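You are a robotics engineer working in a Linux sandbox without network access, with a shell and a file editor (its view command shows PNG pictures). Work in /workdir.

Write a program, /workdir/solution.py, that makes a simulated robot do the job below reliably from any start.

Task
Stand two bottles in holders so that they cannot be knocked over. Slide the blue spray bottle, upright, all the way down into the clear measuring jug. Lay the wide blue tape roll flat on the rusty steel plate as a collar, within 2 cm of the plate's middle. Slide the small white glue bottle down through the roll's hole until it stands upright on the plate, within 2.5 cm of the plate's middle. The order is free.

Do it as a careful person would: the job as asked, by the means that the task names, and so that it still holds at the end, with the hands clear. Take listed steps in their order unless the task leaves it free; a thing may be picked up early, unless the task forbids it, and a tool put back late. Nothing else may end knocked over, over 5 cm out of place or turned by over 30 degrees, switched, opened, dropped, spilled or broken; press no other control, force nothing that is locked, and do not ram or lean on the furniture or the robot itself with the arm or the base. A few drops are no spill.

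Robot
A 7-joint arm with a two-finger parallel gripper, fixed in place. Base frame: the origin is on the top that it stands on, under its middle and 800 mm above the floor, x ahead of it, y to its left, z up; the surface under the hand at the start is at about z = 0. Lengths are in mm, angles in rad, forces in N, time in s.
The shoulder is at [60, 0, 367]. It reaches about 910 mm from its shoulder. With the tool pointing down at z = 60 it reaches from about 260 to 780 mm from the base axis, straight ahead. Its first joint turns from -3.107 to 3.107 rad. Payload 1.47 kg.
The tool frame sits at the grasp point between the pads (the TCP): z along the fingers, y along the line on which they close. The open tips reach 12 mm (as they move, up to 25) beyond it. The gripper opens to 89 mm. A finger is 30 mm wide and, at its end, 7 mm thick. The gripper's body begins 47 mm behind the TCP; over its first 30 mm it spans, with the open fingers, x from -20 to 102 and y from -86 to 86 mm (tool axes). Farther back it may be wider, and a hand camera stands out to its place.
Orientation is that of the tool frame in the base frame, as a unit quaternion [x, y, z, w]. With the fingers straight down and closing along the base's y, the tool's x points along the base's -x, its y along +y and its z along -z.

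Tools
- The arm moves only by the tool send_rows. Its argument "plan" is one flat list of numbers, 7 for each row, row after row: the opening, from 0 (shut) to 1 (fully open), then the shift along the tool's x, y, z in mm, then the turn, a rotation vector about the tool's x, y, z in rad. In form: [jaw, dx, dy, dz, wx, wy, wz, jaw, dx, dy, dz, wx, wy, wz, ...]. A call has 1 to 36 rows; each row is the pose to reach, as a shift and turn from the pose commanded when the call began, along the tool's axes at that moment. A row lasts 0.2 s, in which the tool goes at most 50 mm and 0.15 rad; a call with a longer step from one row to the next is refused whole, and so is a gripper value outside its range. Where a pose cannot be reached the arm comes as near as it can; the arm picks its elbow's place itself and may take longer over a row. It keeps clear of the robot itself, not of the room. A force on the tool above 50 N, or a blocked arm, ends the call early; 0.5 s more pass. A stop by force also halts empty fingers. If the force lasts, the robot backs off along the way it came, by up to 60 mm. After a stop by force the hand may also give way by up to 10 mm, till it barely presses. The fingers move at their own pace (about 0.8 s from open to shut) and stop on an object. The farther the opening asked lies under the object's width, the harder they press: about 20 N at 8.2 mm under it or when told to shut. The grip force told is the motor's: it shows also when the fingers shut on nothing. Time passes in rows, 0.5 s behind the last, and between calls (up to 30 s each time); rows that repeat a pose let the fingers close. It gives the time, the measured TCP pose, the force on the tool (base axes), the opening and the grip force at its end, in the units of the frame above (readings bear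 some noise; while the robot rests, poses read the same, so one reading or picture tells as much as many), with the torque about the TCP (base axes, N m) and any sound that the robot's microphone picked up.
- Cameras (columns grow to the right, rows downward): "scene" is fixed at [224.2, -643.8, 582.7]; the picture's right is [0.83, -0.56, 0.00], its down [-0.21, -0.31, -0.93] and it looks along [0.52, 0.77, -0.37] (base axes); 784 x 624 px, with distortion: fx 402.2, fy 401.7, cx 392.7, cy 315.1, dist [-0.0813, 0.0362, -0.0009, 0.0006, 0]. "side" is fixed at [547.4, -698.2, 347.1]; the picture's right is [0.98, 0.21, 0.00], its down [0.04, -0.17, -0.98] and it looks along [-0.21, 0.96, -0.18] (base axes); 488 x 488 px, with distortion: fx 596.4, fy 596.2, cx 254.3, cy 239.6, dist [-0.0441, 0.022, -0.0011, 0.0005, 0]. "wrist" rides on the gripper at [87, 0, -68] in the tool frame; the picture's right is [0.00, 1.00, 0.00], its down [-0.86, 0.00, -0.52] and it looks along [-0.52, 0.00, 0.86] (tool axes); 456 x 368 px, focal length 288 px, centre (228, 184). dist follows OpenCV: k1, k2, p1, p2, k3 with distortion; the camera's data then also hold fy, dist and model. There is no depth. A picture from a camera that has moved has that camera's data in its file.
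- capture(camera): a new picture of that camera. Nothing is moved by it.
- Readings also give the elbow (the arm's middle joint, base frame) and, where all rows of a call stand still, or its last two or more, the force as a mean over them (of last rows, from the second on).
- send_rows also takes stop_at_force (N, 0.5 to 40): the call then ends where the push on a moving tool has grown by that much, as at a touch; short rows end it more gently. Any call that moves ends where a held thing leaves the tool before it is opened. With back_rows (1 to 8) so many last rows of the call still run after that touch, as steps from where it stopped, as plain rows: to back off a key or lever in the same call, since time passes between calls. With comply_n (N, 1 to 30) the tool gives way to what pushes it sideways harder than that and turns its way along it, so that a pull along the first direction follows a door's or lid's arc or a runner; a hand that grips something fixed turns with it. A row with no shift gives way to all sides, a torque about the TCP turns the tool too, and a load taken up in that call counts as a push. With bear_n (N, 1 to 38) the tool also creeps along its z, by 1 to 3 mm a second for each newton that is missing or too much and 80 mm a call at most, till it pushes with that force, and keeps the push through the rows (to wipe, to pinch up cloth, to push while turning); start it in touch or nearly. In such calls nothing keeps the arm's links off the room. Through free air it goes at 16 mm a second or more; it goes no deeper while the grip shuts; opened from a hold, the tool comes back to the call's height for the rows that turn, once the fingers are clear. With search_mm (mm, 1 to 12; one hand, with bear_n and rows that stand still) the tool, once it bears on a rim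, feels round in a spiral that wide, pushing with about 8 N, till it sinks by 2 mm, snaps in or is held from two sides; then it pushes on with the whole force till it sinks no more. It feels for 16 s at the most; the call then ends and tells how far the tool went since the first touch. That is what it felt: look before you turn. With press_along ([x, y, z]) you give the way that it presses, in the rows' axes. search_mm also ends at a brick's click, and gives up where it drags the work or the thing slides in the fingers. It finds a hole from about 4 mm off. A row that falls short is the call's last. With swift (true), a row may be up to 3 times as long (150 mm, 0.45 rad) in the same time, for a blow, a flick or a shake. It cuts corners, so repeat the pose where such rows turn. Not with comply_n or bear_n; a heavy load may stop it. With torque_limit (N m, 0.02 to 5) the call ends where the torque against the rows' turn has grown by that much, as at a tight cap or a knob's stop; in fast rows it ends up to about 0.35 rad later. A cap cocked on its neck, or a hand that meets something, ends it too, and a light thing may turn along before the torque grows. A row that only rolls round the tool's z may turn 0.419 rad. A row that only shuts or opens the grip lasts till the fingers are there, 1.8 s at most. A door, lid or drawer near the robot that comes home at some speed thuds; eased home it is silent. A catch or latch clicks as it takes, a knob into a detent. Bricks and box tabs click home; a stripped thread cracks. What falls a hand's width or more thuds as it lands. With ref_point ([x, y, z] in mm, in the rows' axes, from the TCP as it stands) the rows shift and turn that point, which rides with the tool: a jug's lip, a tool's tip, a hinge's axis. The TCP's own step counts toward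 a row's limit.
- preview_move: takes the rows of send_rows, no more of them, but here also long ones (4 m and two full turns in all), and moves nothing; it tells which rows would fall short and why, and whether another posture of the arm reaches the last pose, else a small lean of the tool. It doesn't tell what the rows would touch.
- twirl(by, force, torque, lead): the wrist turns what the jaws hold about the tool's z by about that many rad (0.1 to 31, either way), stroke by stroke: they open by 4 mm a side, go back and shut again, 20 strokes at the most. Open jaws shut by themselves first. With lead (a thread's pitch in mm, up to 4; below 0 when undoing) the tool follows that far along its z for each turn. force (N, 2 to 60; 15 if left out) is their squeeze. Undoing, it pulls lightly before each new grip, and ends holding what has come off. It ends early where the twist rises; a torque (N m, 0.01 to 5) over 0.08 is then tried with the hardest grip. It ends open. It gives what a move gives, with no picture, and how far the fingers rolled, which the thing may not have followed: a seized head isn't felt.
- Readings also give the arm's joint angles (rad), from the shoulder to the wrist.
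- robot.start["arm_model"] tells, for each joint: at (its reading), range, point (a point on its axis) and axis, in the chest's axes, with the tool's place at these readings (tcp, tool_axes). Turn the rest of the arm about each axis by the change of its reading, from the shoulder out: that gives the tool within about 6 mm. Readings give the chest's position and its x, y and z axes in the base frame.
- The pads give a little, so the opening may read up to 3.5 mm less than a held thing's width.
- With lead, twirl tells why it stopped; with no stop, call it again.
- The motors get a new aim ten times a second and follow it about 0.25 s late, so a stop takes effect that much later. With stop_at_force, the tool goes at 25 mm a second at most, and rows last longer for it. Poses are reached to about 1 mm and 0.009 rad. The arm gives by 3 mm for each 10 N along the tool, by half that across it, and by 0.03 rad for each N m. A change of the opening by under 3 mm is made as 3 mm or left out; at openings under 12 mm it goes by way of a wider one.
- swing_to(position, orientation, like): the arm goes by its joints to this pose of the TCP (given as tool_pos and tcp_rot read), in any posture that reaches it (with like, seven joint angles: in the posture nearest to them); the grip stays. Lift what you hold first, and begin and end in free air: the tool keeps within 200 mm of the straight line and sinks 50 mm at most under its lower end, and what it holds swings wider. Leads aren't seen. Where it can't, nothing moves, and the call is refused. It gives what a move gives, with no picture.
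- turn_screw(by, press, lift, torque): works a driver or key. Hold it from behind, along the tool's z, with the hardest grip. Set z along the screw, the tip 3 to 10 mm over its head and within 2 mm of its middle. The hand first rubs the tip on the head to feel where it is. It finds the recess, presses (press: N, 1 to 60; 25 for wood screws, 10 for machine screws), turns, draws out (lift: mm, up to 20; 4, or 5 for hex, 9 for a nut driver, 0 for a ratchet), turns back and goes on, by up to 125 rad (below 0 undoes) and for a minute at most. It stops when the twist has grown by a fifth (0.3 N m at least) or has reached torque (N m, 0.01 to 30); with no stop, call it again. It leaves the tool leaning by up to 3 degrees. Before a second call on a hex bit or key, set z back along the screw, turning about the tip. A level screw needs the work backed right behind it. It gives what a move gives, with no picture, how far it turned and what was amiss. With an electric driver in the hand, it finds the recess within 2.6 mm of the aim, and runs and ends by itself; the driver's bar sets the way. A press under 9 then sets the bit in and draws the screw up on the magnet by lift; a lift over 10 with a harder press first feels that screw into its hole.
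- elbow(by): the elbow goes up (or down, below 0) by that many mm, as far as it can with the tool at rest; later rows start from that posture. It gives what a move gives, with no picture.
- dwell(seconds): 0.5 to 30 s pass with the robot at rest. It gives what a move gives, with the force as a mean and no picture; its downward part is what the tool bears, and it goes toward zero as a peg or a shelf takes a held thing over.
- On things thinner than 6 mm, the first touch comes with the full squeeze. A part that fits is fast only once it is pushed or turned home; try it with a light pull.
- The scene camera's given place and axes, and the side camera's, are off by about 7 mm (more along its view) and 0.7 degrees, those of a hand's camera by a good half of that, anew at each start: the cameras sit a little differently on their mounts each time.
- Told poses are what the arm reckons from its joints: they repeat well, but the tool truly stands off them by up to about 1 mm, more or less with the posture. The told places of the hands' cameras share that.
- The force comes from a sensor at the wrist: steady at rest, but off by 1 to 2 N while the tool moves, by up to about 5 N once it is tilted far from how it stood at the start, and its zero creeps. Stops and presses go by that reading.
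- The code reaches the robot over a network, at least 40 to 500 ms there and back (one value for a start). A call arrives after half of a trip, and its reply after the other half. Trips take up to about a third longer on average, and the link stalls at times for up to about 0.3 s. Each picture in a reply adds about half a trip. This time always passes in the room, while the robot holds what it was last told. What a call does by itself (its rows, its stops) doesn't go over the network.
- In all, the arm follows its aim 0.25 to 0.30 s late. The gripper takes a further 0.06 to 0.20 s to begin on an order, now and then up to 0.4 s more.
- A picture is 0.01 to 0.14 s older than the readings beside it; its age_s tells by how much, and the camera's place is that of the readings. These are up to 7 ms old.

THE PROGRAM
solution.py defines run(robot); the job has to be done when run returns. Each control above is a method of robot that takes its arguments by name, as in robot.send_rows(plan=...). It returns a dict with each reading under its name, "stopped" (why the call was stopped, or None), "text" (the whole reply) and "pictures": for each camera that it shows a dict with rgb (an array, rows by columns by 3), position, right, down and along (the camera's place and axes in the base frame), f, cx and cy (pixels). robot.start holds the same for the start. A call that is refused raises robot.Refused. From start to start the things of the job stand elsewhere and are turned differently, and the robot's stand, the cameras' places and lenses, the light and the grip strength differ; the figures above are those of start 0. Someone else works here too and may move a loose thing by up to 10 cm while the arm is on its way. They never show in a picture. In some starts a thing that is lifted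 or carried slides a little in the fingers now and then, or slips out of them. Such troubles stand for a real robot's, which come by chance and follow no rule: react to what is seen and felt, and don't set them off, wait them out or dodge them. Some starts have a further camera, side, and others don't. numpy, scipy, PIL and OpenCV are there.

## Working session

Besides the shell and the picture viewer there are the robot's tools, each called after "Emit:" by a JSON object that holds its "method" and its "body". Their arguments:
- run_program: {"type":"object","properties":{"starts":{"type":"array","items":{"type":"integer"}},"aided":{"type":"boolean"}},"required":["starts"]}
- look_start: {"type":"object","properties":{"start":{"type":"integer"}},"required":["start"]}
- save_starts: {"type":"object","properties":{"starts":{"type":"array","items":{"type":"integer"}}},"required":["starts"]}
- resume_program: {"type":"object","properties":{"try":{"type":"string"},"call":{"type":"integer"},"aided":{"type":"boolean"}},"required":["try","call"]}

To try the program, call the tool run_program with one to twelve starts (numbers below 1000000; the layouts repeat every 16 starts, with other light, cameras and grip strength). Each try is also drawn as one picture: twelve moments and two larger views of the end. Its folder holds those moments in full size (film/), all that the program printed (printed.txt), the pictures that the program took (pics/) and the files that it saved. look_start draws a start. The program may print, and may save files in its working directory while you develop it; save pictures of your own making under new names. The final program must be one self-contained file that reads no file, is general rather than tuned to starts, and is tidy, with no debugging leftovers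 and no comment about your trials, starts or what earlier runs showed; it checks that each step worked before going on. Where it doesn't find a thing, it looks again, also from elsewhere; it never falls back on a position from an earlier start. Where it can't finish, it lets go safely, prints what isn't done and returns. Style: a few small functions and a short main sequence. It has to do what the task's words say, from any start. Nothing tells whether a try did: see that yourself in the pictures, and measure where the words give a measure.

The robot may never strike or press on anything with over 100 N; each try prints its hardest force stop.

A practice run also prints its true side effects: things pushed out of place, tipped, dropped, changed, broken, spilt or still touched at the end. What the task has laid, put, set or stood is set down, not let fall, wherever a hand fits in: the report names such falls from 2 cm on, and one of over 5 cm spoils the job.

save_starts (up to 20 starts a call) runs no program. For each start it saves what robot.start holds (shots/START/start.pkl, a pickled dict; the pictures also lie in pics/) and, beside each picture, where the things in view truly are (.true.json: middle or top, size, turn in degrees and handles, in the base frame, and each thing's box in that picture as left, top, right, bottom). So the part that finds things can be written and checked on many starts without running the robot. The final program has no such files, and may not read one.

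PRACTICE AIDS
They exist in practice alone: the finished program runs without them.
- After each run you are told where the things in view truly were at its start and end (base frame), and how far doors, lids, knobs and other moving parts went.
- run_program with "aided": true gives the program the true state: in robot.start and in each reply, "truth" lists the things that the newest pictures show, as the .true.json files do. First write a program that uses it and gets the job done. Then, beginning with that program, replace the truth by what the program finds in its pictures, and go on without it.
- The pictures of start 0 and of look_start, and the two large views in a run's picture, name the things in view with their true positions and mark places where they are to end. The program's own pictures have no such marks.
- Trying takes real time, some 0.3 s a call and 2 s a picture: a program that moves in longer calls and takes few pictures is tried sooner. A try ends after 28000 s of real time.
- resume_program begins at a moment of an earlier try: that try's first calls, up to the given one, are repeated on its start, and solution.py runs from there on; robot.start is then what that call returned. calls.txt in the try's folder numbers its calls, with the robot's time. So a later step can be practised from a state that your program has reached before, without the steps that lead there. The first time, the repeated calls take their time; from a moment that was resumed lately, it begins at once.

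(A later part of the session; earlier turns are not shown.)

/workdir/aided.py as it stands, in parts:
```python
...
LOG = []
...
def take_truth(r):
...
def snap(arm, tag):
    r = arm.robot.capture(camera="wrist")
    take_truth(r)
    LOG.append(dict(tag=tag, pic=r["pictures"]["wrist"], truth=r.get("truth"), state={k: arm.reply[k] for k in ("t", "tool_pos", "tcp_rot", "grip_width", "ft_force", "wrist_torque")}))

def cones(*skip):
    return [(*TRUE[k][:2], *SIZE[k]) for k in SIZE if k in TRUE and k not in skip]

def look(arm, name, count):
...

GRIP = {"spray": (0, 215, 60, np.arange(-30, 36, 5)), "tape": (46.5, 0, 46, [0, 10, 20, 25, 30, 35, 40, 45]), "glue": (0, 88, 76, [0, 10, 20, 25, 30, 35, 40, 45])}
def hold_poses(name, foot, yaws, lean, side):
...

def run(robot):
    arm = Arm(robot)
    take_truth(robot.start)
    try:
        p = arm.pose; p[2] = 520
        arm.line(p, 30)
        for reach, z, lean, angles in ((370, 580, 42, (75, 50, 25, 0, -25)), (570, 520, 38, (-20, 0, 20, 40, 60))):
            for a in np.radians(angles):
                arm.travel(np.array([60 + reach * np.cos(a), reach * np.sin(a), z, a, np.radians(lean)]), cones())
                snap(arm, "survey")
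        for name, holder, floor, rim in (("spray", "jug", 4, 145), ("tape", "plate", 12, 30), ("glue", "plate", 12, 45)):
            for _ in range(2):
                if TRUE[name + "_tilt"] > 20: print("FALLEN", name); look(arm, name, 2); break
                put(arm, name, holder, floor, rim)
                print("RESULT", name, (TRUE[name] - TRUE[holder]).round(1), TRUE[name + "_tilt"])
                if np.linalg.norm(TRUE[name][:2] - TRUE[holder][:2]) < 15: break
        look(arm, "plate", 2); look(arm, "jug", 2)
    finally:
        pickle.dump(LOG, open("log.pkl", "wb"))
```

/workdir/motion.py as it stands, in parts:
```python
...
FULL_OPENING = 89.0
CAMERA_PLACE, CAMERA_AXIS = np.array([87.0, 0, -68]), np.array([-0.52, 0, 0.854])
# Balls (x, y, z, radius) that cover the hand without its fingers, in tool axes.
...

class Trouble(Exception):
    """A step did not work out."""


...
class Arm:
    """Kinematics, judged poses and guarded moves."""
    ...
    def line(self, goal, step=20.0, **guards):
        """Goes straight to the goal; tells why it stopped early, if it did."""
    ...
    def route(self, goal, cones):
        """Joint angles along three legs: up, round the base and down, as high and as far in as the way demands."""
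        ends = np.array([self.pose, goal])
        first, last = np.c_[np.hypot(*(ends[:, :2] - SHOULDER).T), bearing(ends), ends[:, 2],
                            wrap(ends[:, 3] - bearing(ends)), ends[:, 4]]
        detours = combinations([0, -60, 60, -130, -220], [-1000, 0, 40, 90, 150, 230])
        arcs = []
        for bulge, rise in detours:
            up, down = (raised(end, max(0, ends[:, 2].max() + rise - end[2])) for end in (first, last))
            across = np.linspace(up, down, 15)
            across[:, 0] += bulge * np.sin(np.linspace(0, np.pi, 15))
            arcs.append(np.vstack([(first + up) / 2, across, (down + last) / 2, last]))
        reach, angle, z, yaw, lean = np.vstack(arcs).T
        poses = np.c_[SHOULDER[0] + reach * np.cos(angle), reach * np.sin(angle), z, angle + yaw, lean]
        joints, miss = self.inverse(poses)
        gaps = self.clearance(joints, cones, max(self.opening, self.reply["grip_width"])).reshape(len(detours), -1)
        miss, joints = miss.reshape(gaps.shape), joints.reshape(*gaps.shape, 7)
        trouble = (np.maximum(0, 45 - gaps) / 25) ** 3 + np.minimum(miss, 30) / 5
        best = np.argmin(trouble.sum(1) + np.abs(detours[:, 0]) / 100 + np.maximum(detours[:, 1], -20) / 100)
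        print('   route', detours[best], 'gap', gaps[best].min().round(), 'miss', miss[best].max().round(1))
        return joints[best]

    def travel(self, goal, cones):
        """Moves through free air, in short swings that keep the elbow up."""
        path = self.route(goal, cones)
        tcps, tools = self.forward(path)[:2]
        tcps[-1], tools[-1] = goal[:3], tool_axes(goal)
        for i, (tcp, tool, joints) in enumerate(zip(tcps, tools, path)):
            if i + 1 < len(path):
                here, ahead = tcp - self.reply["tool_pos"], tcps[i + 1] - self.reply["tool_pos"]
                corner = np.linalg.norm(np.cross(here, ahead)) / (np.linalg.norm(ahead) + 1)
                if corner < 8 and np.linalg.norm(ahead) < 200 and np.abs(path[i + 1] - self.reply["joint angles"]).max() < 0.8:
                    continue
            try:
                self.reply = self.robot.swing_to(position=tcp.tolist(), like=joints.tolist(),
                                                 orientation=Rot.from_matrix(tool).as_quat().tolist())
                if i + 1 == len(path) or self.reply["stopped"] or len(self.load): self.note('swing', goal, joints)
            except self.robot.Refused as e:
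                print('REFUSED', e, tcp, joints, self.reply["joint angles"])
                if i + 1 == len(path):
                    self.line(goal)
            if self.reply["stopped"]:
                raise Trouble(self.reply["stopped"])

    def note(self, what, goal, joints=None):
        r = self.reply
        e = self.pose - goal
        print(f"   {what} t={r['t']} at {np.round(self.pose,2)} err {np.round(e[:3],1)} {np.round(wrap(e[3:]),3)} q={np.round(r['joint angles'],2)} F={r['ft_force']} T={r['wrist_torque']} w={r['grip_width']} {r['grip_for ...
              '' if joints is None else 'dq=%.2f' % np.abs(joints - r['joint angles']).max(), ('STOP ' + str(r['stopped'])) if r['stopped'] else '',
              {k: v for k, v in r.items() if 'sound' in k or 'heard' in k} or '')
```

View /workdir/v/b.png

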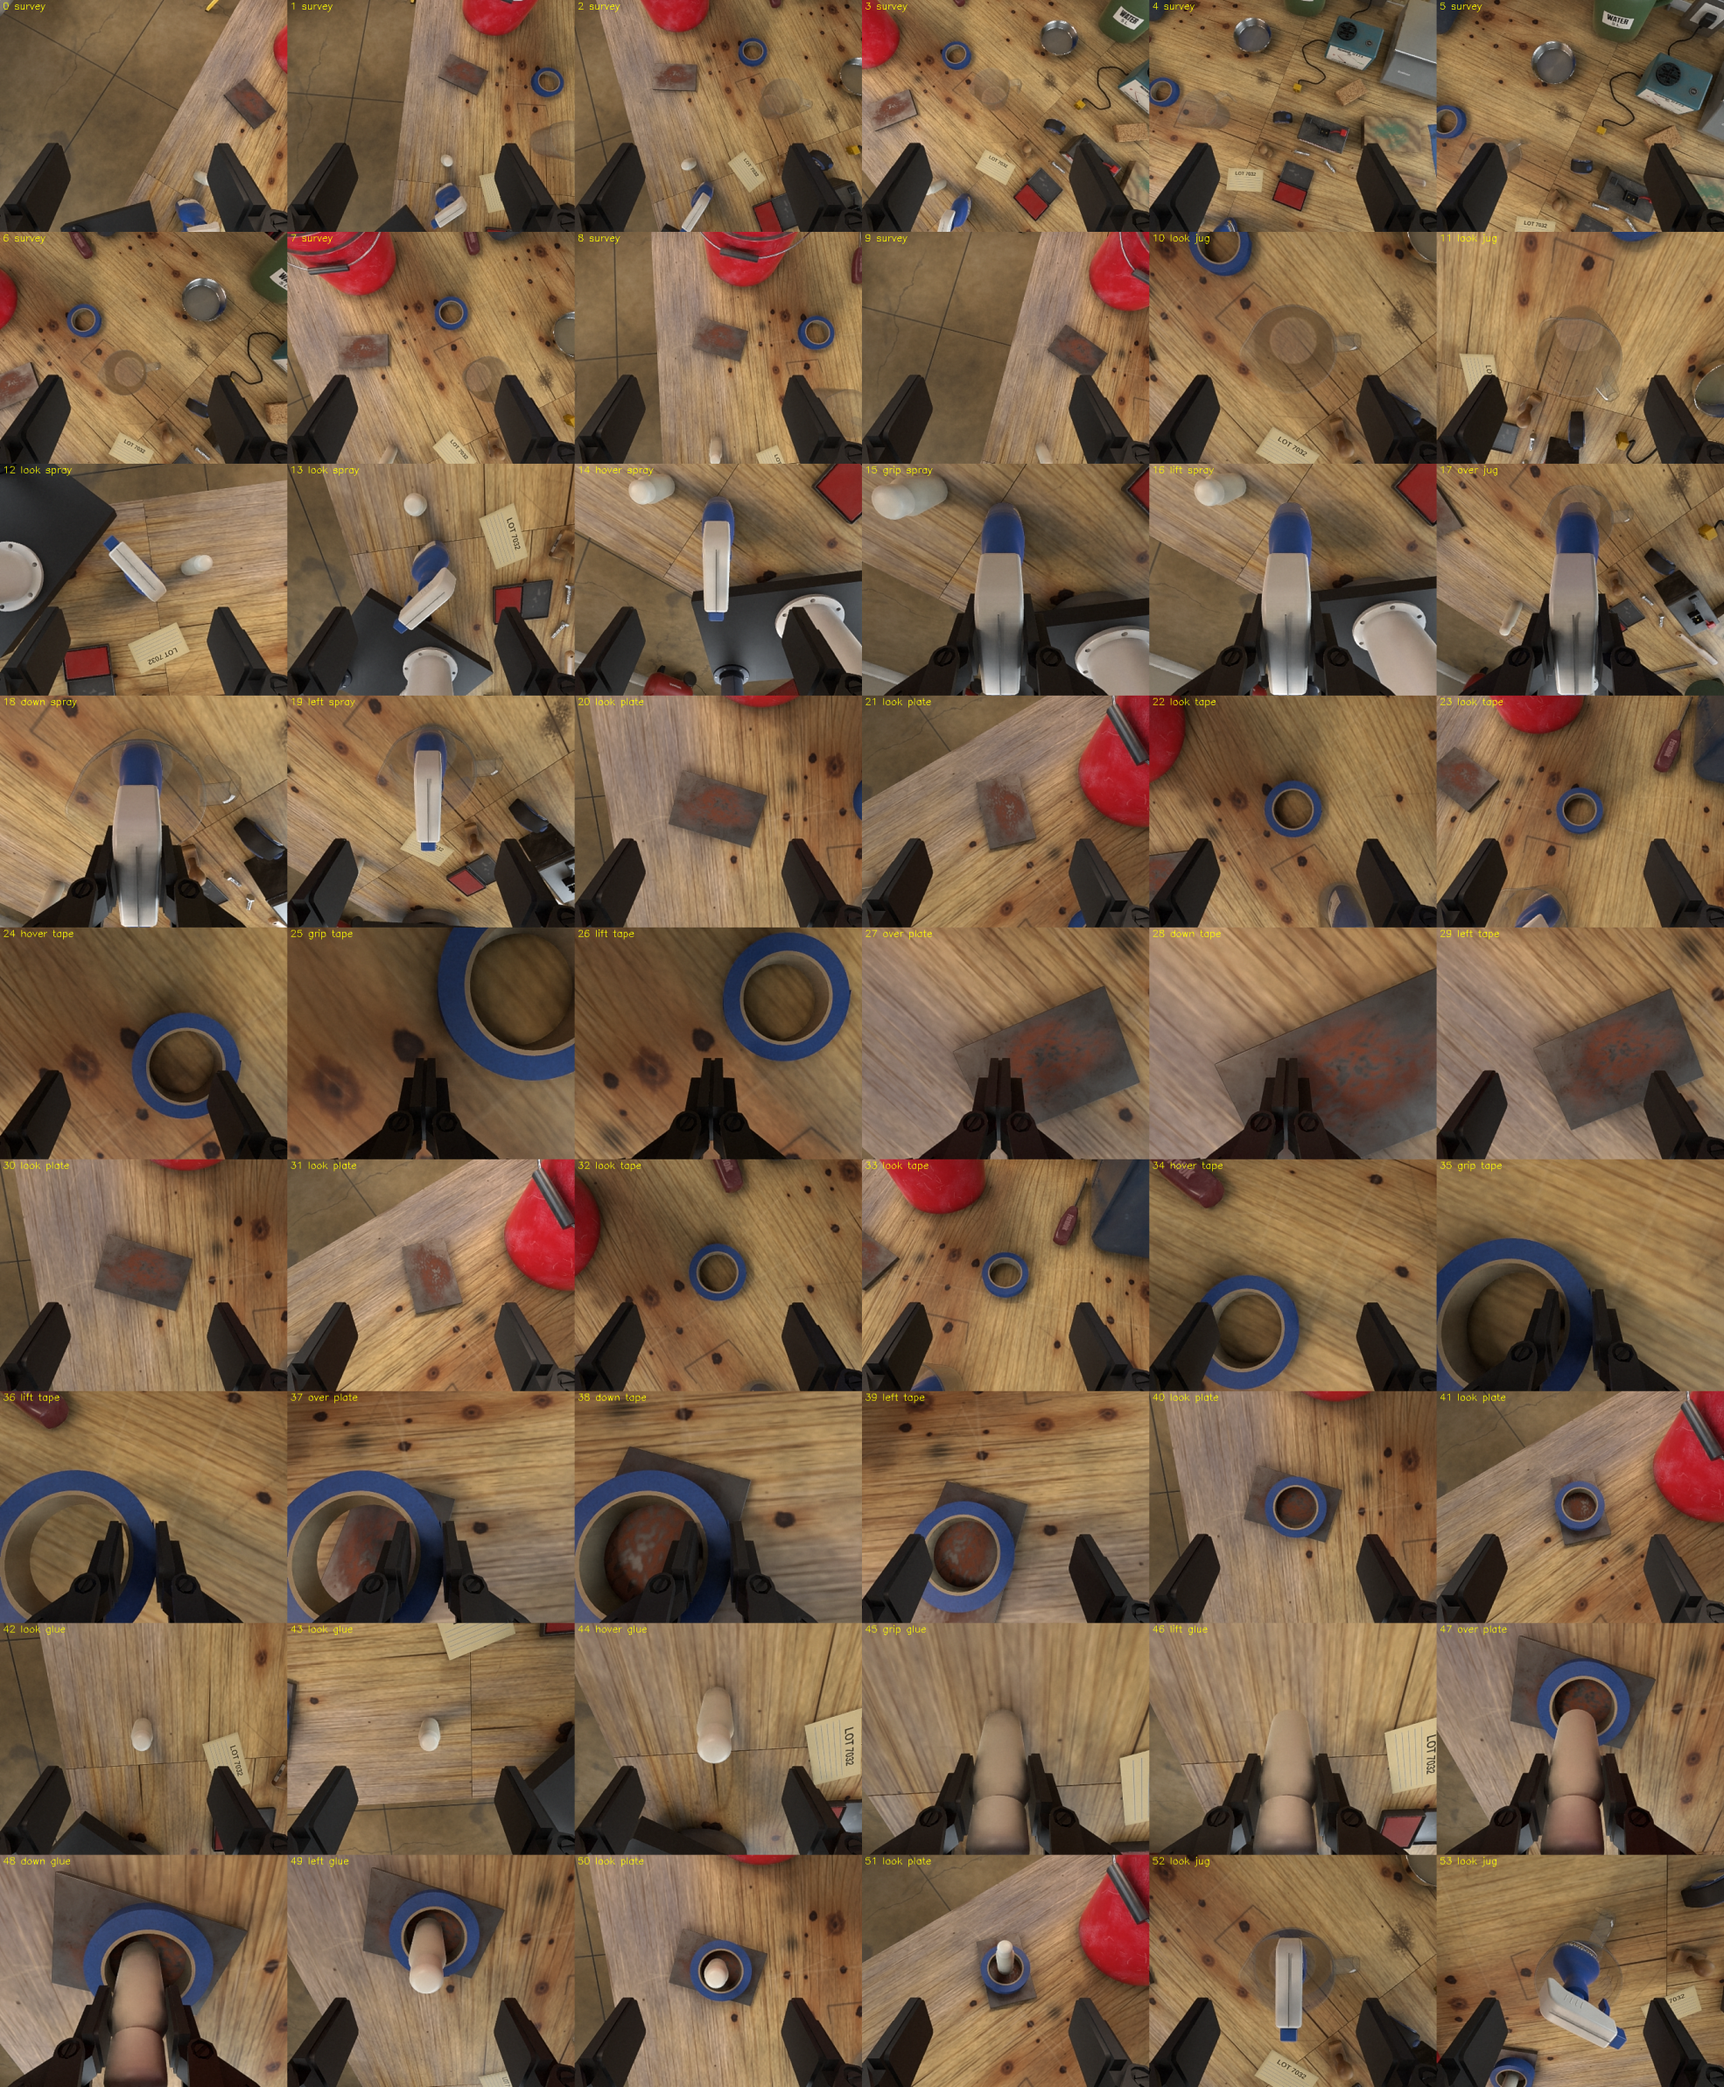

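```bash
cd /workdir && python - <<'E'
import pickle,glob,numpy as np
from scipy.spatial.transform import Rotation as Rot
for s in list(range(22))+list(range(23,32)):
    d=pickle.load(open(f'shots/{s}/start.pkl','rb')); p=d['pictures']['wrist']
    R=Rot.from_quat(d['tcp_rot']).as_matrix()
    print(s,p['rgb'].shape,p['f'],p['cx'],p['cy'],'dist' in p,((np.array(p['position'])-d['tool_pos'])@R).round(0),(np.array(p['along'])@R).round(2),list(d['pictures']),d['tool_pos'])
print(p.keys())
L=pickle.load(open('runs/006_start5/log.pkl','rb'))
for t in L[12]['truth']: print(t)
E
```

```text
0 (368, 456, 3) 288.4 228.0 184.0 False [ 87.   0. -66.] [-0.52  0.    0.86] ['scene', 'wrist', 'side'] [292.4, 260.5, 234.6]
1 (368, 456, 3) 288.4 228.0 184.0 False [ 87.   0. -66.] [-0.52 -0.    0.86] ['scene', 'wrist', 'side'] [263.8, 295.0, 284.5]
2 (368, 456, 3) 288.4 228.0 184.0 False [ 87.  -0. -66.] [-0.52 -0.    0.86] ['scene', 'wrist', 'side'] [459.9, -53.4, 315.0]
3 (368, 456, 3) 288.4 228.0 184.0 False [ 87.  -0. -67.] [-0.52 -0.    0.86] ['scene', 'wrist', 'side'] [439.7, 171.6, 309.6]
4 (368, 456, 3) 288.4 228.0 184.0 False [ 87.   0. -66.] [-0.52  0.    0.86] ['scene', 'wrist', 'side'] [291.8, 356.0, 325.6]
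5 (368, 456, 3) 288.4 228.0 184.0 False [ 87.  -0. -66.] [-0.52 -0.    0.86] ['scene', 'wrist', 'side'] [491.5, -209.0, 265.7]
6 (368, 456, 3) 288.4 228.0 184.0 False [ 87.  -0. -67.] [-0.52  0.    0.86] ['scene', 'wrist', 'side'] [320.6, 230.0, 271.7]
7 (368, 456, 3) 288.4 228.0 184.0 False [ 87.  -0. -66.] [-0.52 -0.    0.86] ['scene', 'wrist', 'side'] [73.6, 456.8, 296.5]
8 (368, 456, 3) 288.4 228.0 184.0 False [ 86.   0. -66.] [-0.52 -0.    0.85] ['scene', 'wrist', 'side'] [386.0, -66.2, 275.9]
9 (368, 456, 3) 288.4 228.0 184.0 False [ 86.  -0. -66.] [-0.52  0.    0.86] ['scene', 'wrist', 'side'] [457.1, -72.1, 329.4]
10 (368, 456, 3) 288.4 228.0 184.0 False [ 87.  -0. -66.] [-0.52 -0.    0.86] ['scene', 'wrist', 'side'] [217.6, 423.1, 245.5]
11 (368, 456, 3) 288.4 228.0 184.0 False [ 86.  -0. -66.] [-0.52 -0.    0.86] ['scene', 'wrist', 'side'] [491.9, 207.6, 283.9]
12 (368, 456, 3) 288.4 228.0 184.0 False [ 87.  -0. -67.] [-0.52 -0.    0.86] ['scene', 'wrist', 'side'] [464.1, 263.5, 258.7]
13 (368, 456, 3) 288.4 228.0 184.0 False [ 87.   0. -66.] [-0.52 -0.    0.86] ['scene', 'wrist', 'side'] [206.7, 292.8, 282.1]
14 (368, 456, 3) 288.4 228.0 184.0 False [ 86.   0. -66.] [-0.52 -0.    0.86] ['scene', 'wrist', 'side'] [371.4, 153.3, 339.0]
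15 (368, 456, 3) 288.4 228.0 184.0 False [ 86.  -0. -67.] [-0.52  0.    0.86] ['scene', 'wrist', 'side'] [475.2, 187.3, 245.4]
16 (368, 456, 3) 288.4 228.0 184.0 False [ 87.   0. -67.] [-0.52  0.    0.86] ['scene', 'wrist', 'side'] [462.4, 23.6, 276.9]
17 (368, 456, 3) 288.4 228.0 184.0 False [ 87.  -0. -66.] [-0.52  0.    0.86] ['scene', 'wrist', 'side'] [512.7, -150.2, 243.7]
18 (368, 456, 3) 288.4 228.0 184.0 False [ 87.   0. -65.] [-0.52  0.    0.86] ['scene', 'wrist', 'side'] [413.2, 324.2, 267.5]
19 (368, 456, 3) 288.4 228.0 184.0 False [ 87.  -0. -67.] [-0.52  0.    0.86] ['scene', 'wrist', 'side'] [455.3, -84.7, 314.0]
20 (368, 456, 3) 288.4 228.0 184.0 False [ 87.   0. -66.] [-0.52  0.    0.86] ['scene', 'wrist', 'side'] [364.2, 375.4, 329.2]
21 (368, 456, 3) 288.4 228.0 184.0 False [ 87.  -0. -67.] [-0.52  0.    0.86] ['scene', 'wrist', 'side'] [286.4, -261.0, 286.0]
23 (368, 456, 3) 288.4 228.0 184.0 False [ 86.   0. -66.] [-0.52 -0.    0.86] ['scene', 'wrist', 'side'] [311.0, 318.5, 333.8]
24 (368, 456, 3) 288.4 228.0 184.0 False [ 86.   0. -66.] [-0.52  0.    0.86] ['scene', 'wrist', 'side'] [112.4, 342.9, 243.1]
25 (368, 456, 3) 288.4 228.0 184.0 False [ 87.  -0. -66.] [-0.52  0.    0.86] ['scene', 'wrist', 'side'] [294.4, 340.0, 312.1]
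26 (368, 456, 3) 288.4 228.0 184.0 False [ 87.  -0. -66.] [-0.52 -0.    0.86] ['scene', 'wrist', 'side'] [204.9, 415.0, 318.1]
27 (368, 456, 3) 288.4 228.0 184.0 False [ 87.  -0. -66.] [-0.52 -0.    0.86] ['scene', 'wrist', 'side'] [188.3, 445.7, 272.6]
28 (368, 456, 3) 288.4 228.0 184.0 False [ 87.  -0. -67.] [-0.52 -0.    0.86] ['scene', 'wrist', 'side'] [194.5, 321.0, 334.1]
29 (368, 456, 3) 288.4 228.0 184.0 False [ 87.   0. -66.] [-0.52  0.    0.86] ['scene', 'wrist', 'side'] [359.5, 362.8, 291.6]
30 (368, 456, 3) 288.4 228.0 184.0 False [ 87.  -0. -66.] [-0.52 -0.    0.86] ['scene', 'wrist', 'side'] [229.7, 276.0, 337.9]
31 (368, 456, 3) 288.4 228.0 184.0 False [ 86.   0. -66.] [-0.52 -0.    0.86] ['scene', 'wrist', 'side'] [233.4, 345.6, 306.1]
dict_keys(['position', 'right', 'down', 'along', 'f', 'cx', 'cy', 'age_s', 'rgb'])
{'name': 'spray bottle', 'centre': [268.0, 2.0, 112.0], 'size': [99.0, 52.0, 225.0], 'yaw': 123.0, 'tilt': 0, 'foot_top_z': [0.0, 225.0]}
{'name': 'measuring jug', 'centre': [585.0, -477.0, 73.0], 'size': [173.0, 120.0, 145.0], 'yaw': 14.0, 'tilt': 0, 'foot_top_z': [0.0, 145.0], 'handles': [[663.0, -457.0, 80.0]]}
{'name': 'masking tape', 'centre': [549.0, -293.0, 13.0], 'size': [112.0, 112.0, 25.0], 'yaw': 41.0, 'tilt': 0, 'foot_top_z': [0.0, 25.0]}
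{'name': 'steel plate', 'centre': [744.0, 45.0, 6.0], 'size': [170.0, 110.0, 12.0], 'yaw': -78.0, 'tilt': 0, 'foot_top_z': [0.0, 12.0]}
{'name': 'glue bottle', 'centre': [564.0, -81.0, 62.0], 'size': [36.0, 36.0, 124.0], 'yaw': 0.0, 'tilt': 0, 'foot_top_z': [0.0, 124.0]}
{'name': 'spray bottle trigger', 'centre': [284.0, -24.0, 180.0], 'handles': [[288.0, -30.0, 175.0]], 'moves': 'turns', 'axis': [0.84, 0.54, 0.0], 'pivot': [282.0, -20.0, 203.0], 'now': -0.0, 'shut_open': [0.0, 20.0]}
{'name': 'lot card', 'centre': [300.0, -195.0, 1.0], 'size': [127.0, 76.0, 2.0], 'yaw': -163.0, 'tilt': 0, 'foot_top_z': [0.0, 2.0]}
{'name': 'ink pad', 'centre': [130.0, -240.0, 8.0], 'size': [110.0, 144.0, 16.0], 'yaw': 180.0, 'tilt': 0, 'foot_top_z': [0.0, 16.0]}
{'name': 'rubber stamp', 'centre': [270.0, -320.0, 39.0], 'size': [62.0, 32.0, 78.0], 'yaw': 158.0, 'tilt': 0, 'foot_top_z': [0.0, 78.0], 'handles': [[270.0, -320.0, 61.0]]}
```

```bash
cd /workdir && python - <<'E'
import pickle,glob,numpy as np,cv2
rows=[]
for r in ['005_start0','006_start4','006_start5','006_start6','006_start7','006_start8']:
    L=pickle.load(open(f'runs/{r}/log.pkl','rb')); row=[]
    for tag in ('look jug','look glue','look plate','look spray'):
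        es=[e for e in L if e['tag']==tag][:2]
        for e in es: row.append(e['pic']['rgb'][64:304,108:348,::-1])
    rows.append(np.hstack(row))
cv2.imwrite('v/a.png',np.vstack(rows))
E
```

```text
(no output)
```

View /workdir/v/a.png

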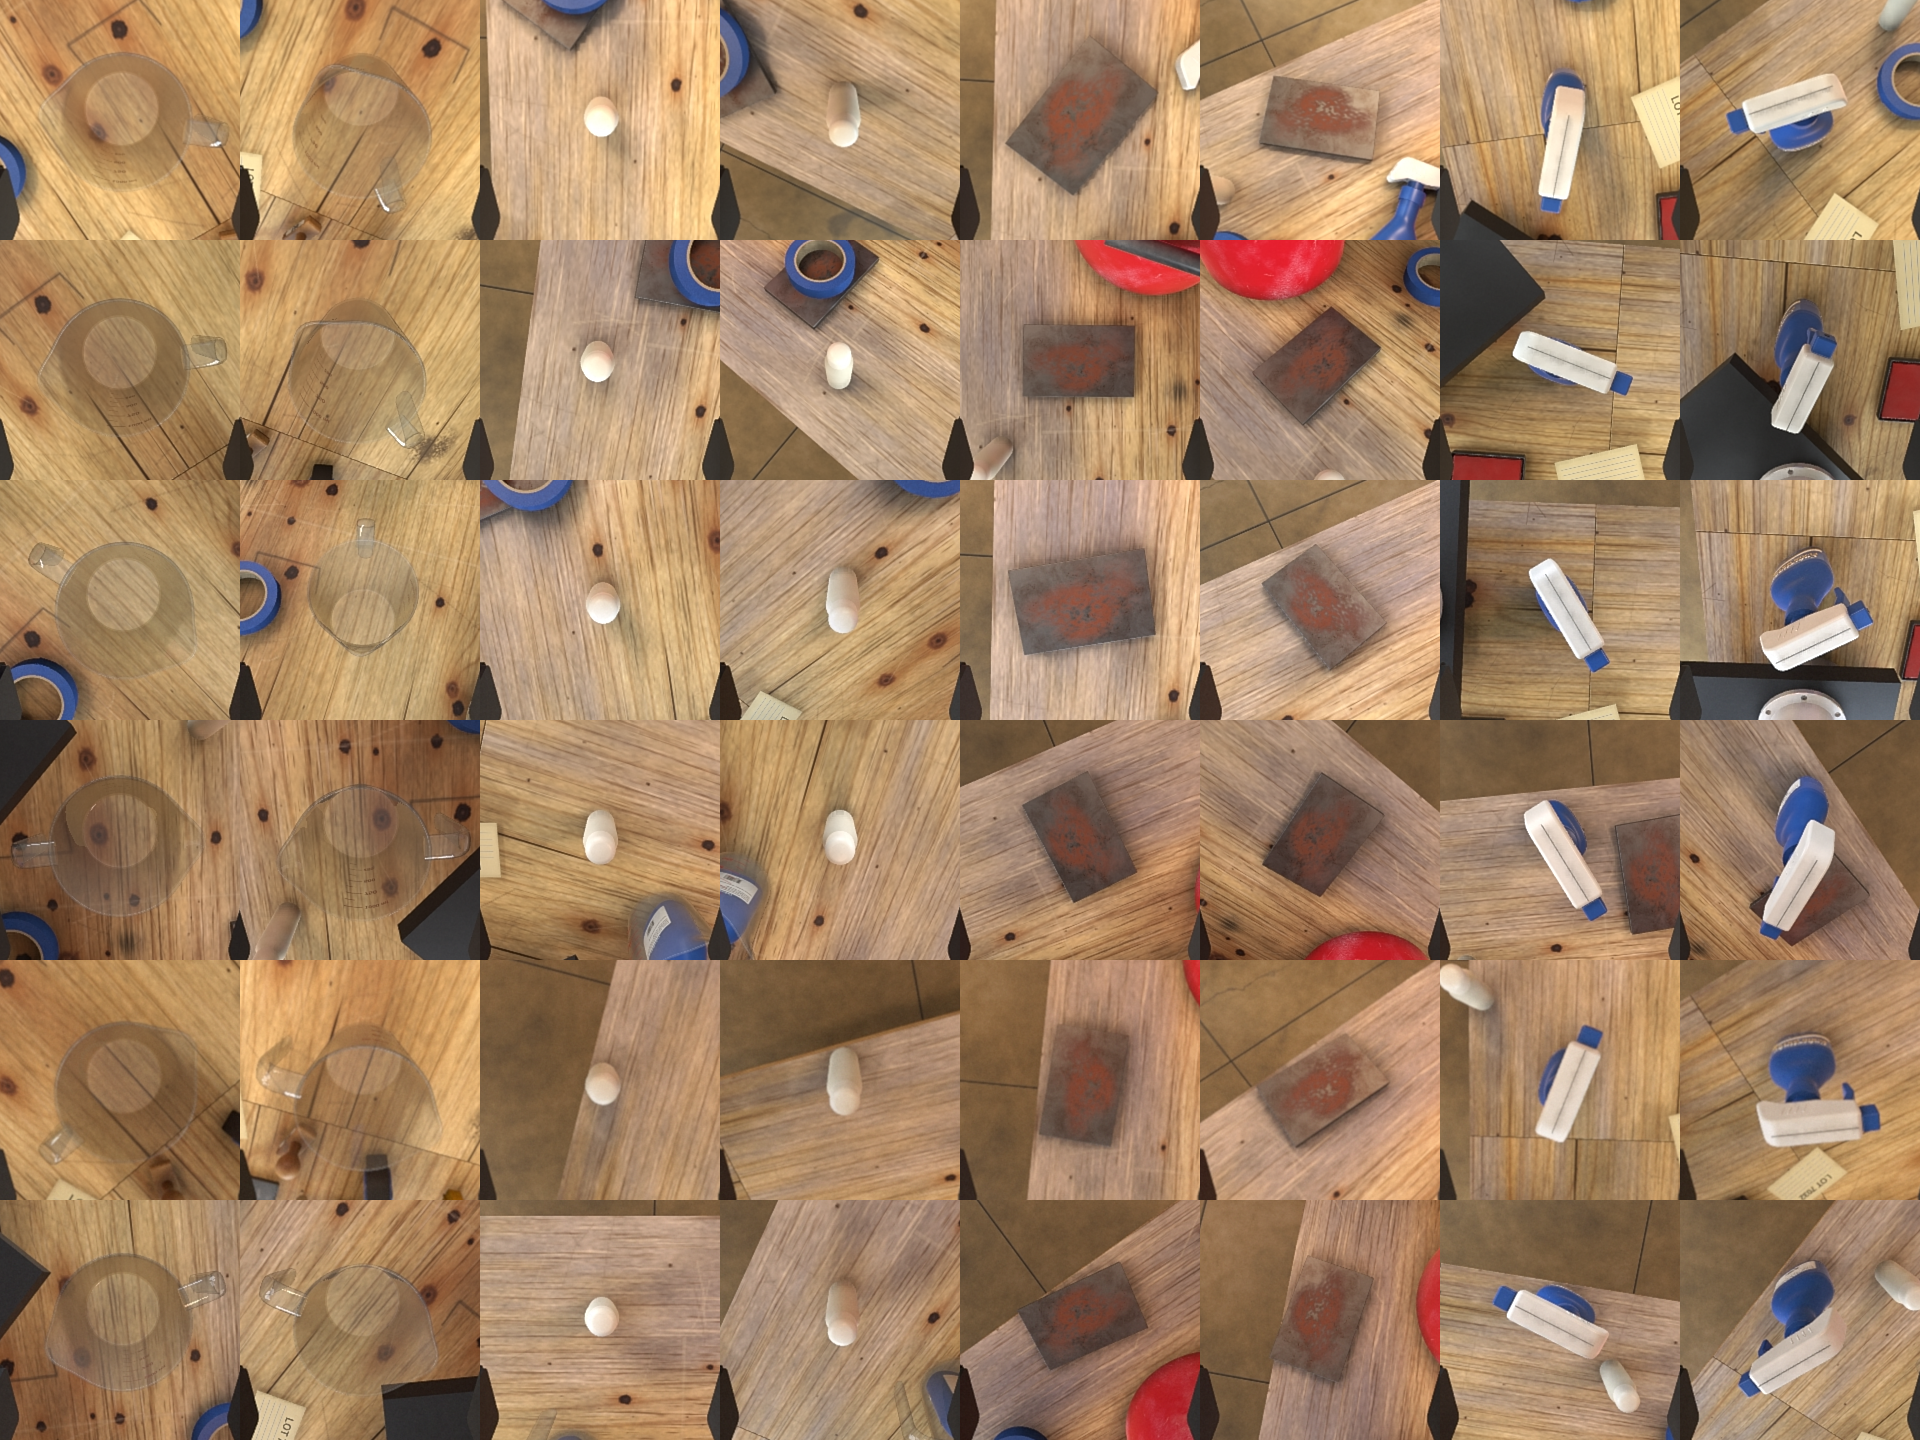

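```bash
cd /workdir && python - <<'E'
s=open('motion.py').read()
# quiet dev logging goes to a file
s=s.replace("print('   route'","dbg('   route'").replace("print('REFUSED'","dbg('REFUSED'").replace('print(f"   {what}','dbg(f"   {what}')
s=s.replace("class Trouble","def dbg(*a):\n    print(*a, file=open('dbg.txt', 'a'))\n\n\nclass Trouble")
s=s.replace("np.array([87.0, 0, -68]), np.array([-0.52, 0, 0.854])","np.array([87.0, 0, -66]), np.array([-0.52, 0, 0.854])")
open('motion.py','w').write(s)
a=open('aided.py').read()
a=a[:a.index("GRIP = {")].replace("print(","dbg(")
a+='''
def run(robot):
    arm = Arm(robot)
    take_truth(robot.start)
    try:
        p = arm.pose; p[2] = 520
        arm.line(p, 30)
        for reach, z, a, yaw, lean in ((330, 560, 75, 0, 35), (330, 560, 45, 0, 35), (330, 560, 15, 0, 35), (330, 560, -15, 0, 35), (330, 560, -45, 0, 35),
                                        (520, 540, -40, 40, 38), (560, 520, -15, -40, 36), (560, 520, 5, 40, 36), (560, 520, 30, -40, 36), (560, 520, 45, 40, 36), (560, 520, 70, -40, 36)):
            a = np.radians(a)
            arm.travel(np.array([60 + reach * np.cos(a), reach * np.sin(a), z, a + np.radians(yaw), np.radians(lean)]), cones())
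            snap(arm, "survey")
        for n in ("jug", "spray", "plate", "tape", "glue"):
            look(arm, n, 2)
    finally:
        pickle.dump(LOG, open("log.pkl", "wb"))
'''
open('collect.py','w').write(a)
E
cat motion.py collect.py > solution.py; python - <<'E'
import pickle,json,glob
for s in (6,8,0,5):
    th={}
    for f in glob.glob(f'/workdir/shots/{s}/pics/*.true.json'):
        for t in json.load(open(f))['things']: th[t['name']]=t
    print(s,[(n,t['centre'],t.get('size')) for n,t in th.items() if t.get('foot_top_z',[0,0])[1]>100])
E
```

```text
6 [('spray bottle', [496.0, 352.0, 112.0], [99.0, 52.0, 225.0]), ('measuring jug', [235.0, 152.0, 73.0], [173.0, 120.0, 145.0]), ('glue bottle', [233.0, 333.0, 62.0], [36.0, 36.0, 124.0]), ('perforated steel strip', [500.0, -149.0, 227.0], [19.0, 4.0, 472.0])]
8 [('spray bottle', [406.0, 484.0, 112.0], [99.0, 52.0, 225.0]), ('measuring jug', [236.0, 241.0, 73.0], [173.0, 120.0, 145.0]), ('glue bottle', [412.0, 352.0, 62.0], [36.0, 36.0, 124.0]), ('red pail', [585.0, -123.0, 180.0], [294.0, 312.0, 361.0])]
0 [('spray bottle', [315.0, 193.0, 112.0], [99.0, 52.0, 225.0]), ('measuring jug', [614.0, 112.0, 73.0], [173.0, 120.0, 145.0]), ('glue bottle', [443.0, 392.0, 62.0], [36.0, 36.0, 124.0])]
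5 [('spray bottle', [268.0, 2.0, 112.0], [99.0, 52.0, 225.0]), ('measuring jug', [585.0, -477.0, 73.0], [173.0, 120.0, 145.0]), ('glue bottle', [564.0, -81.0, 62.0], [36.0, 36.0, 124.0])]
```

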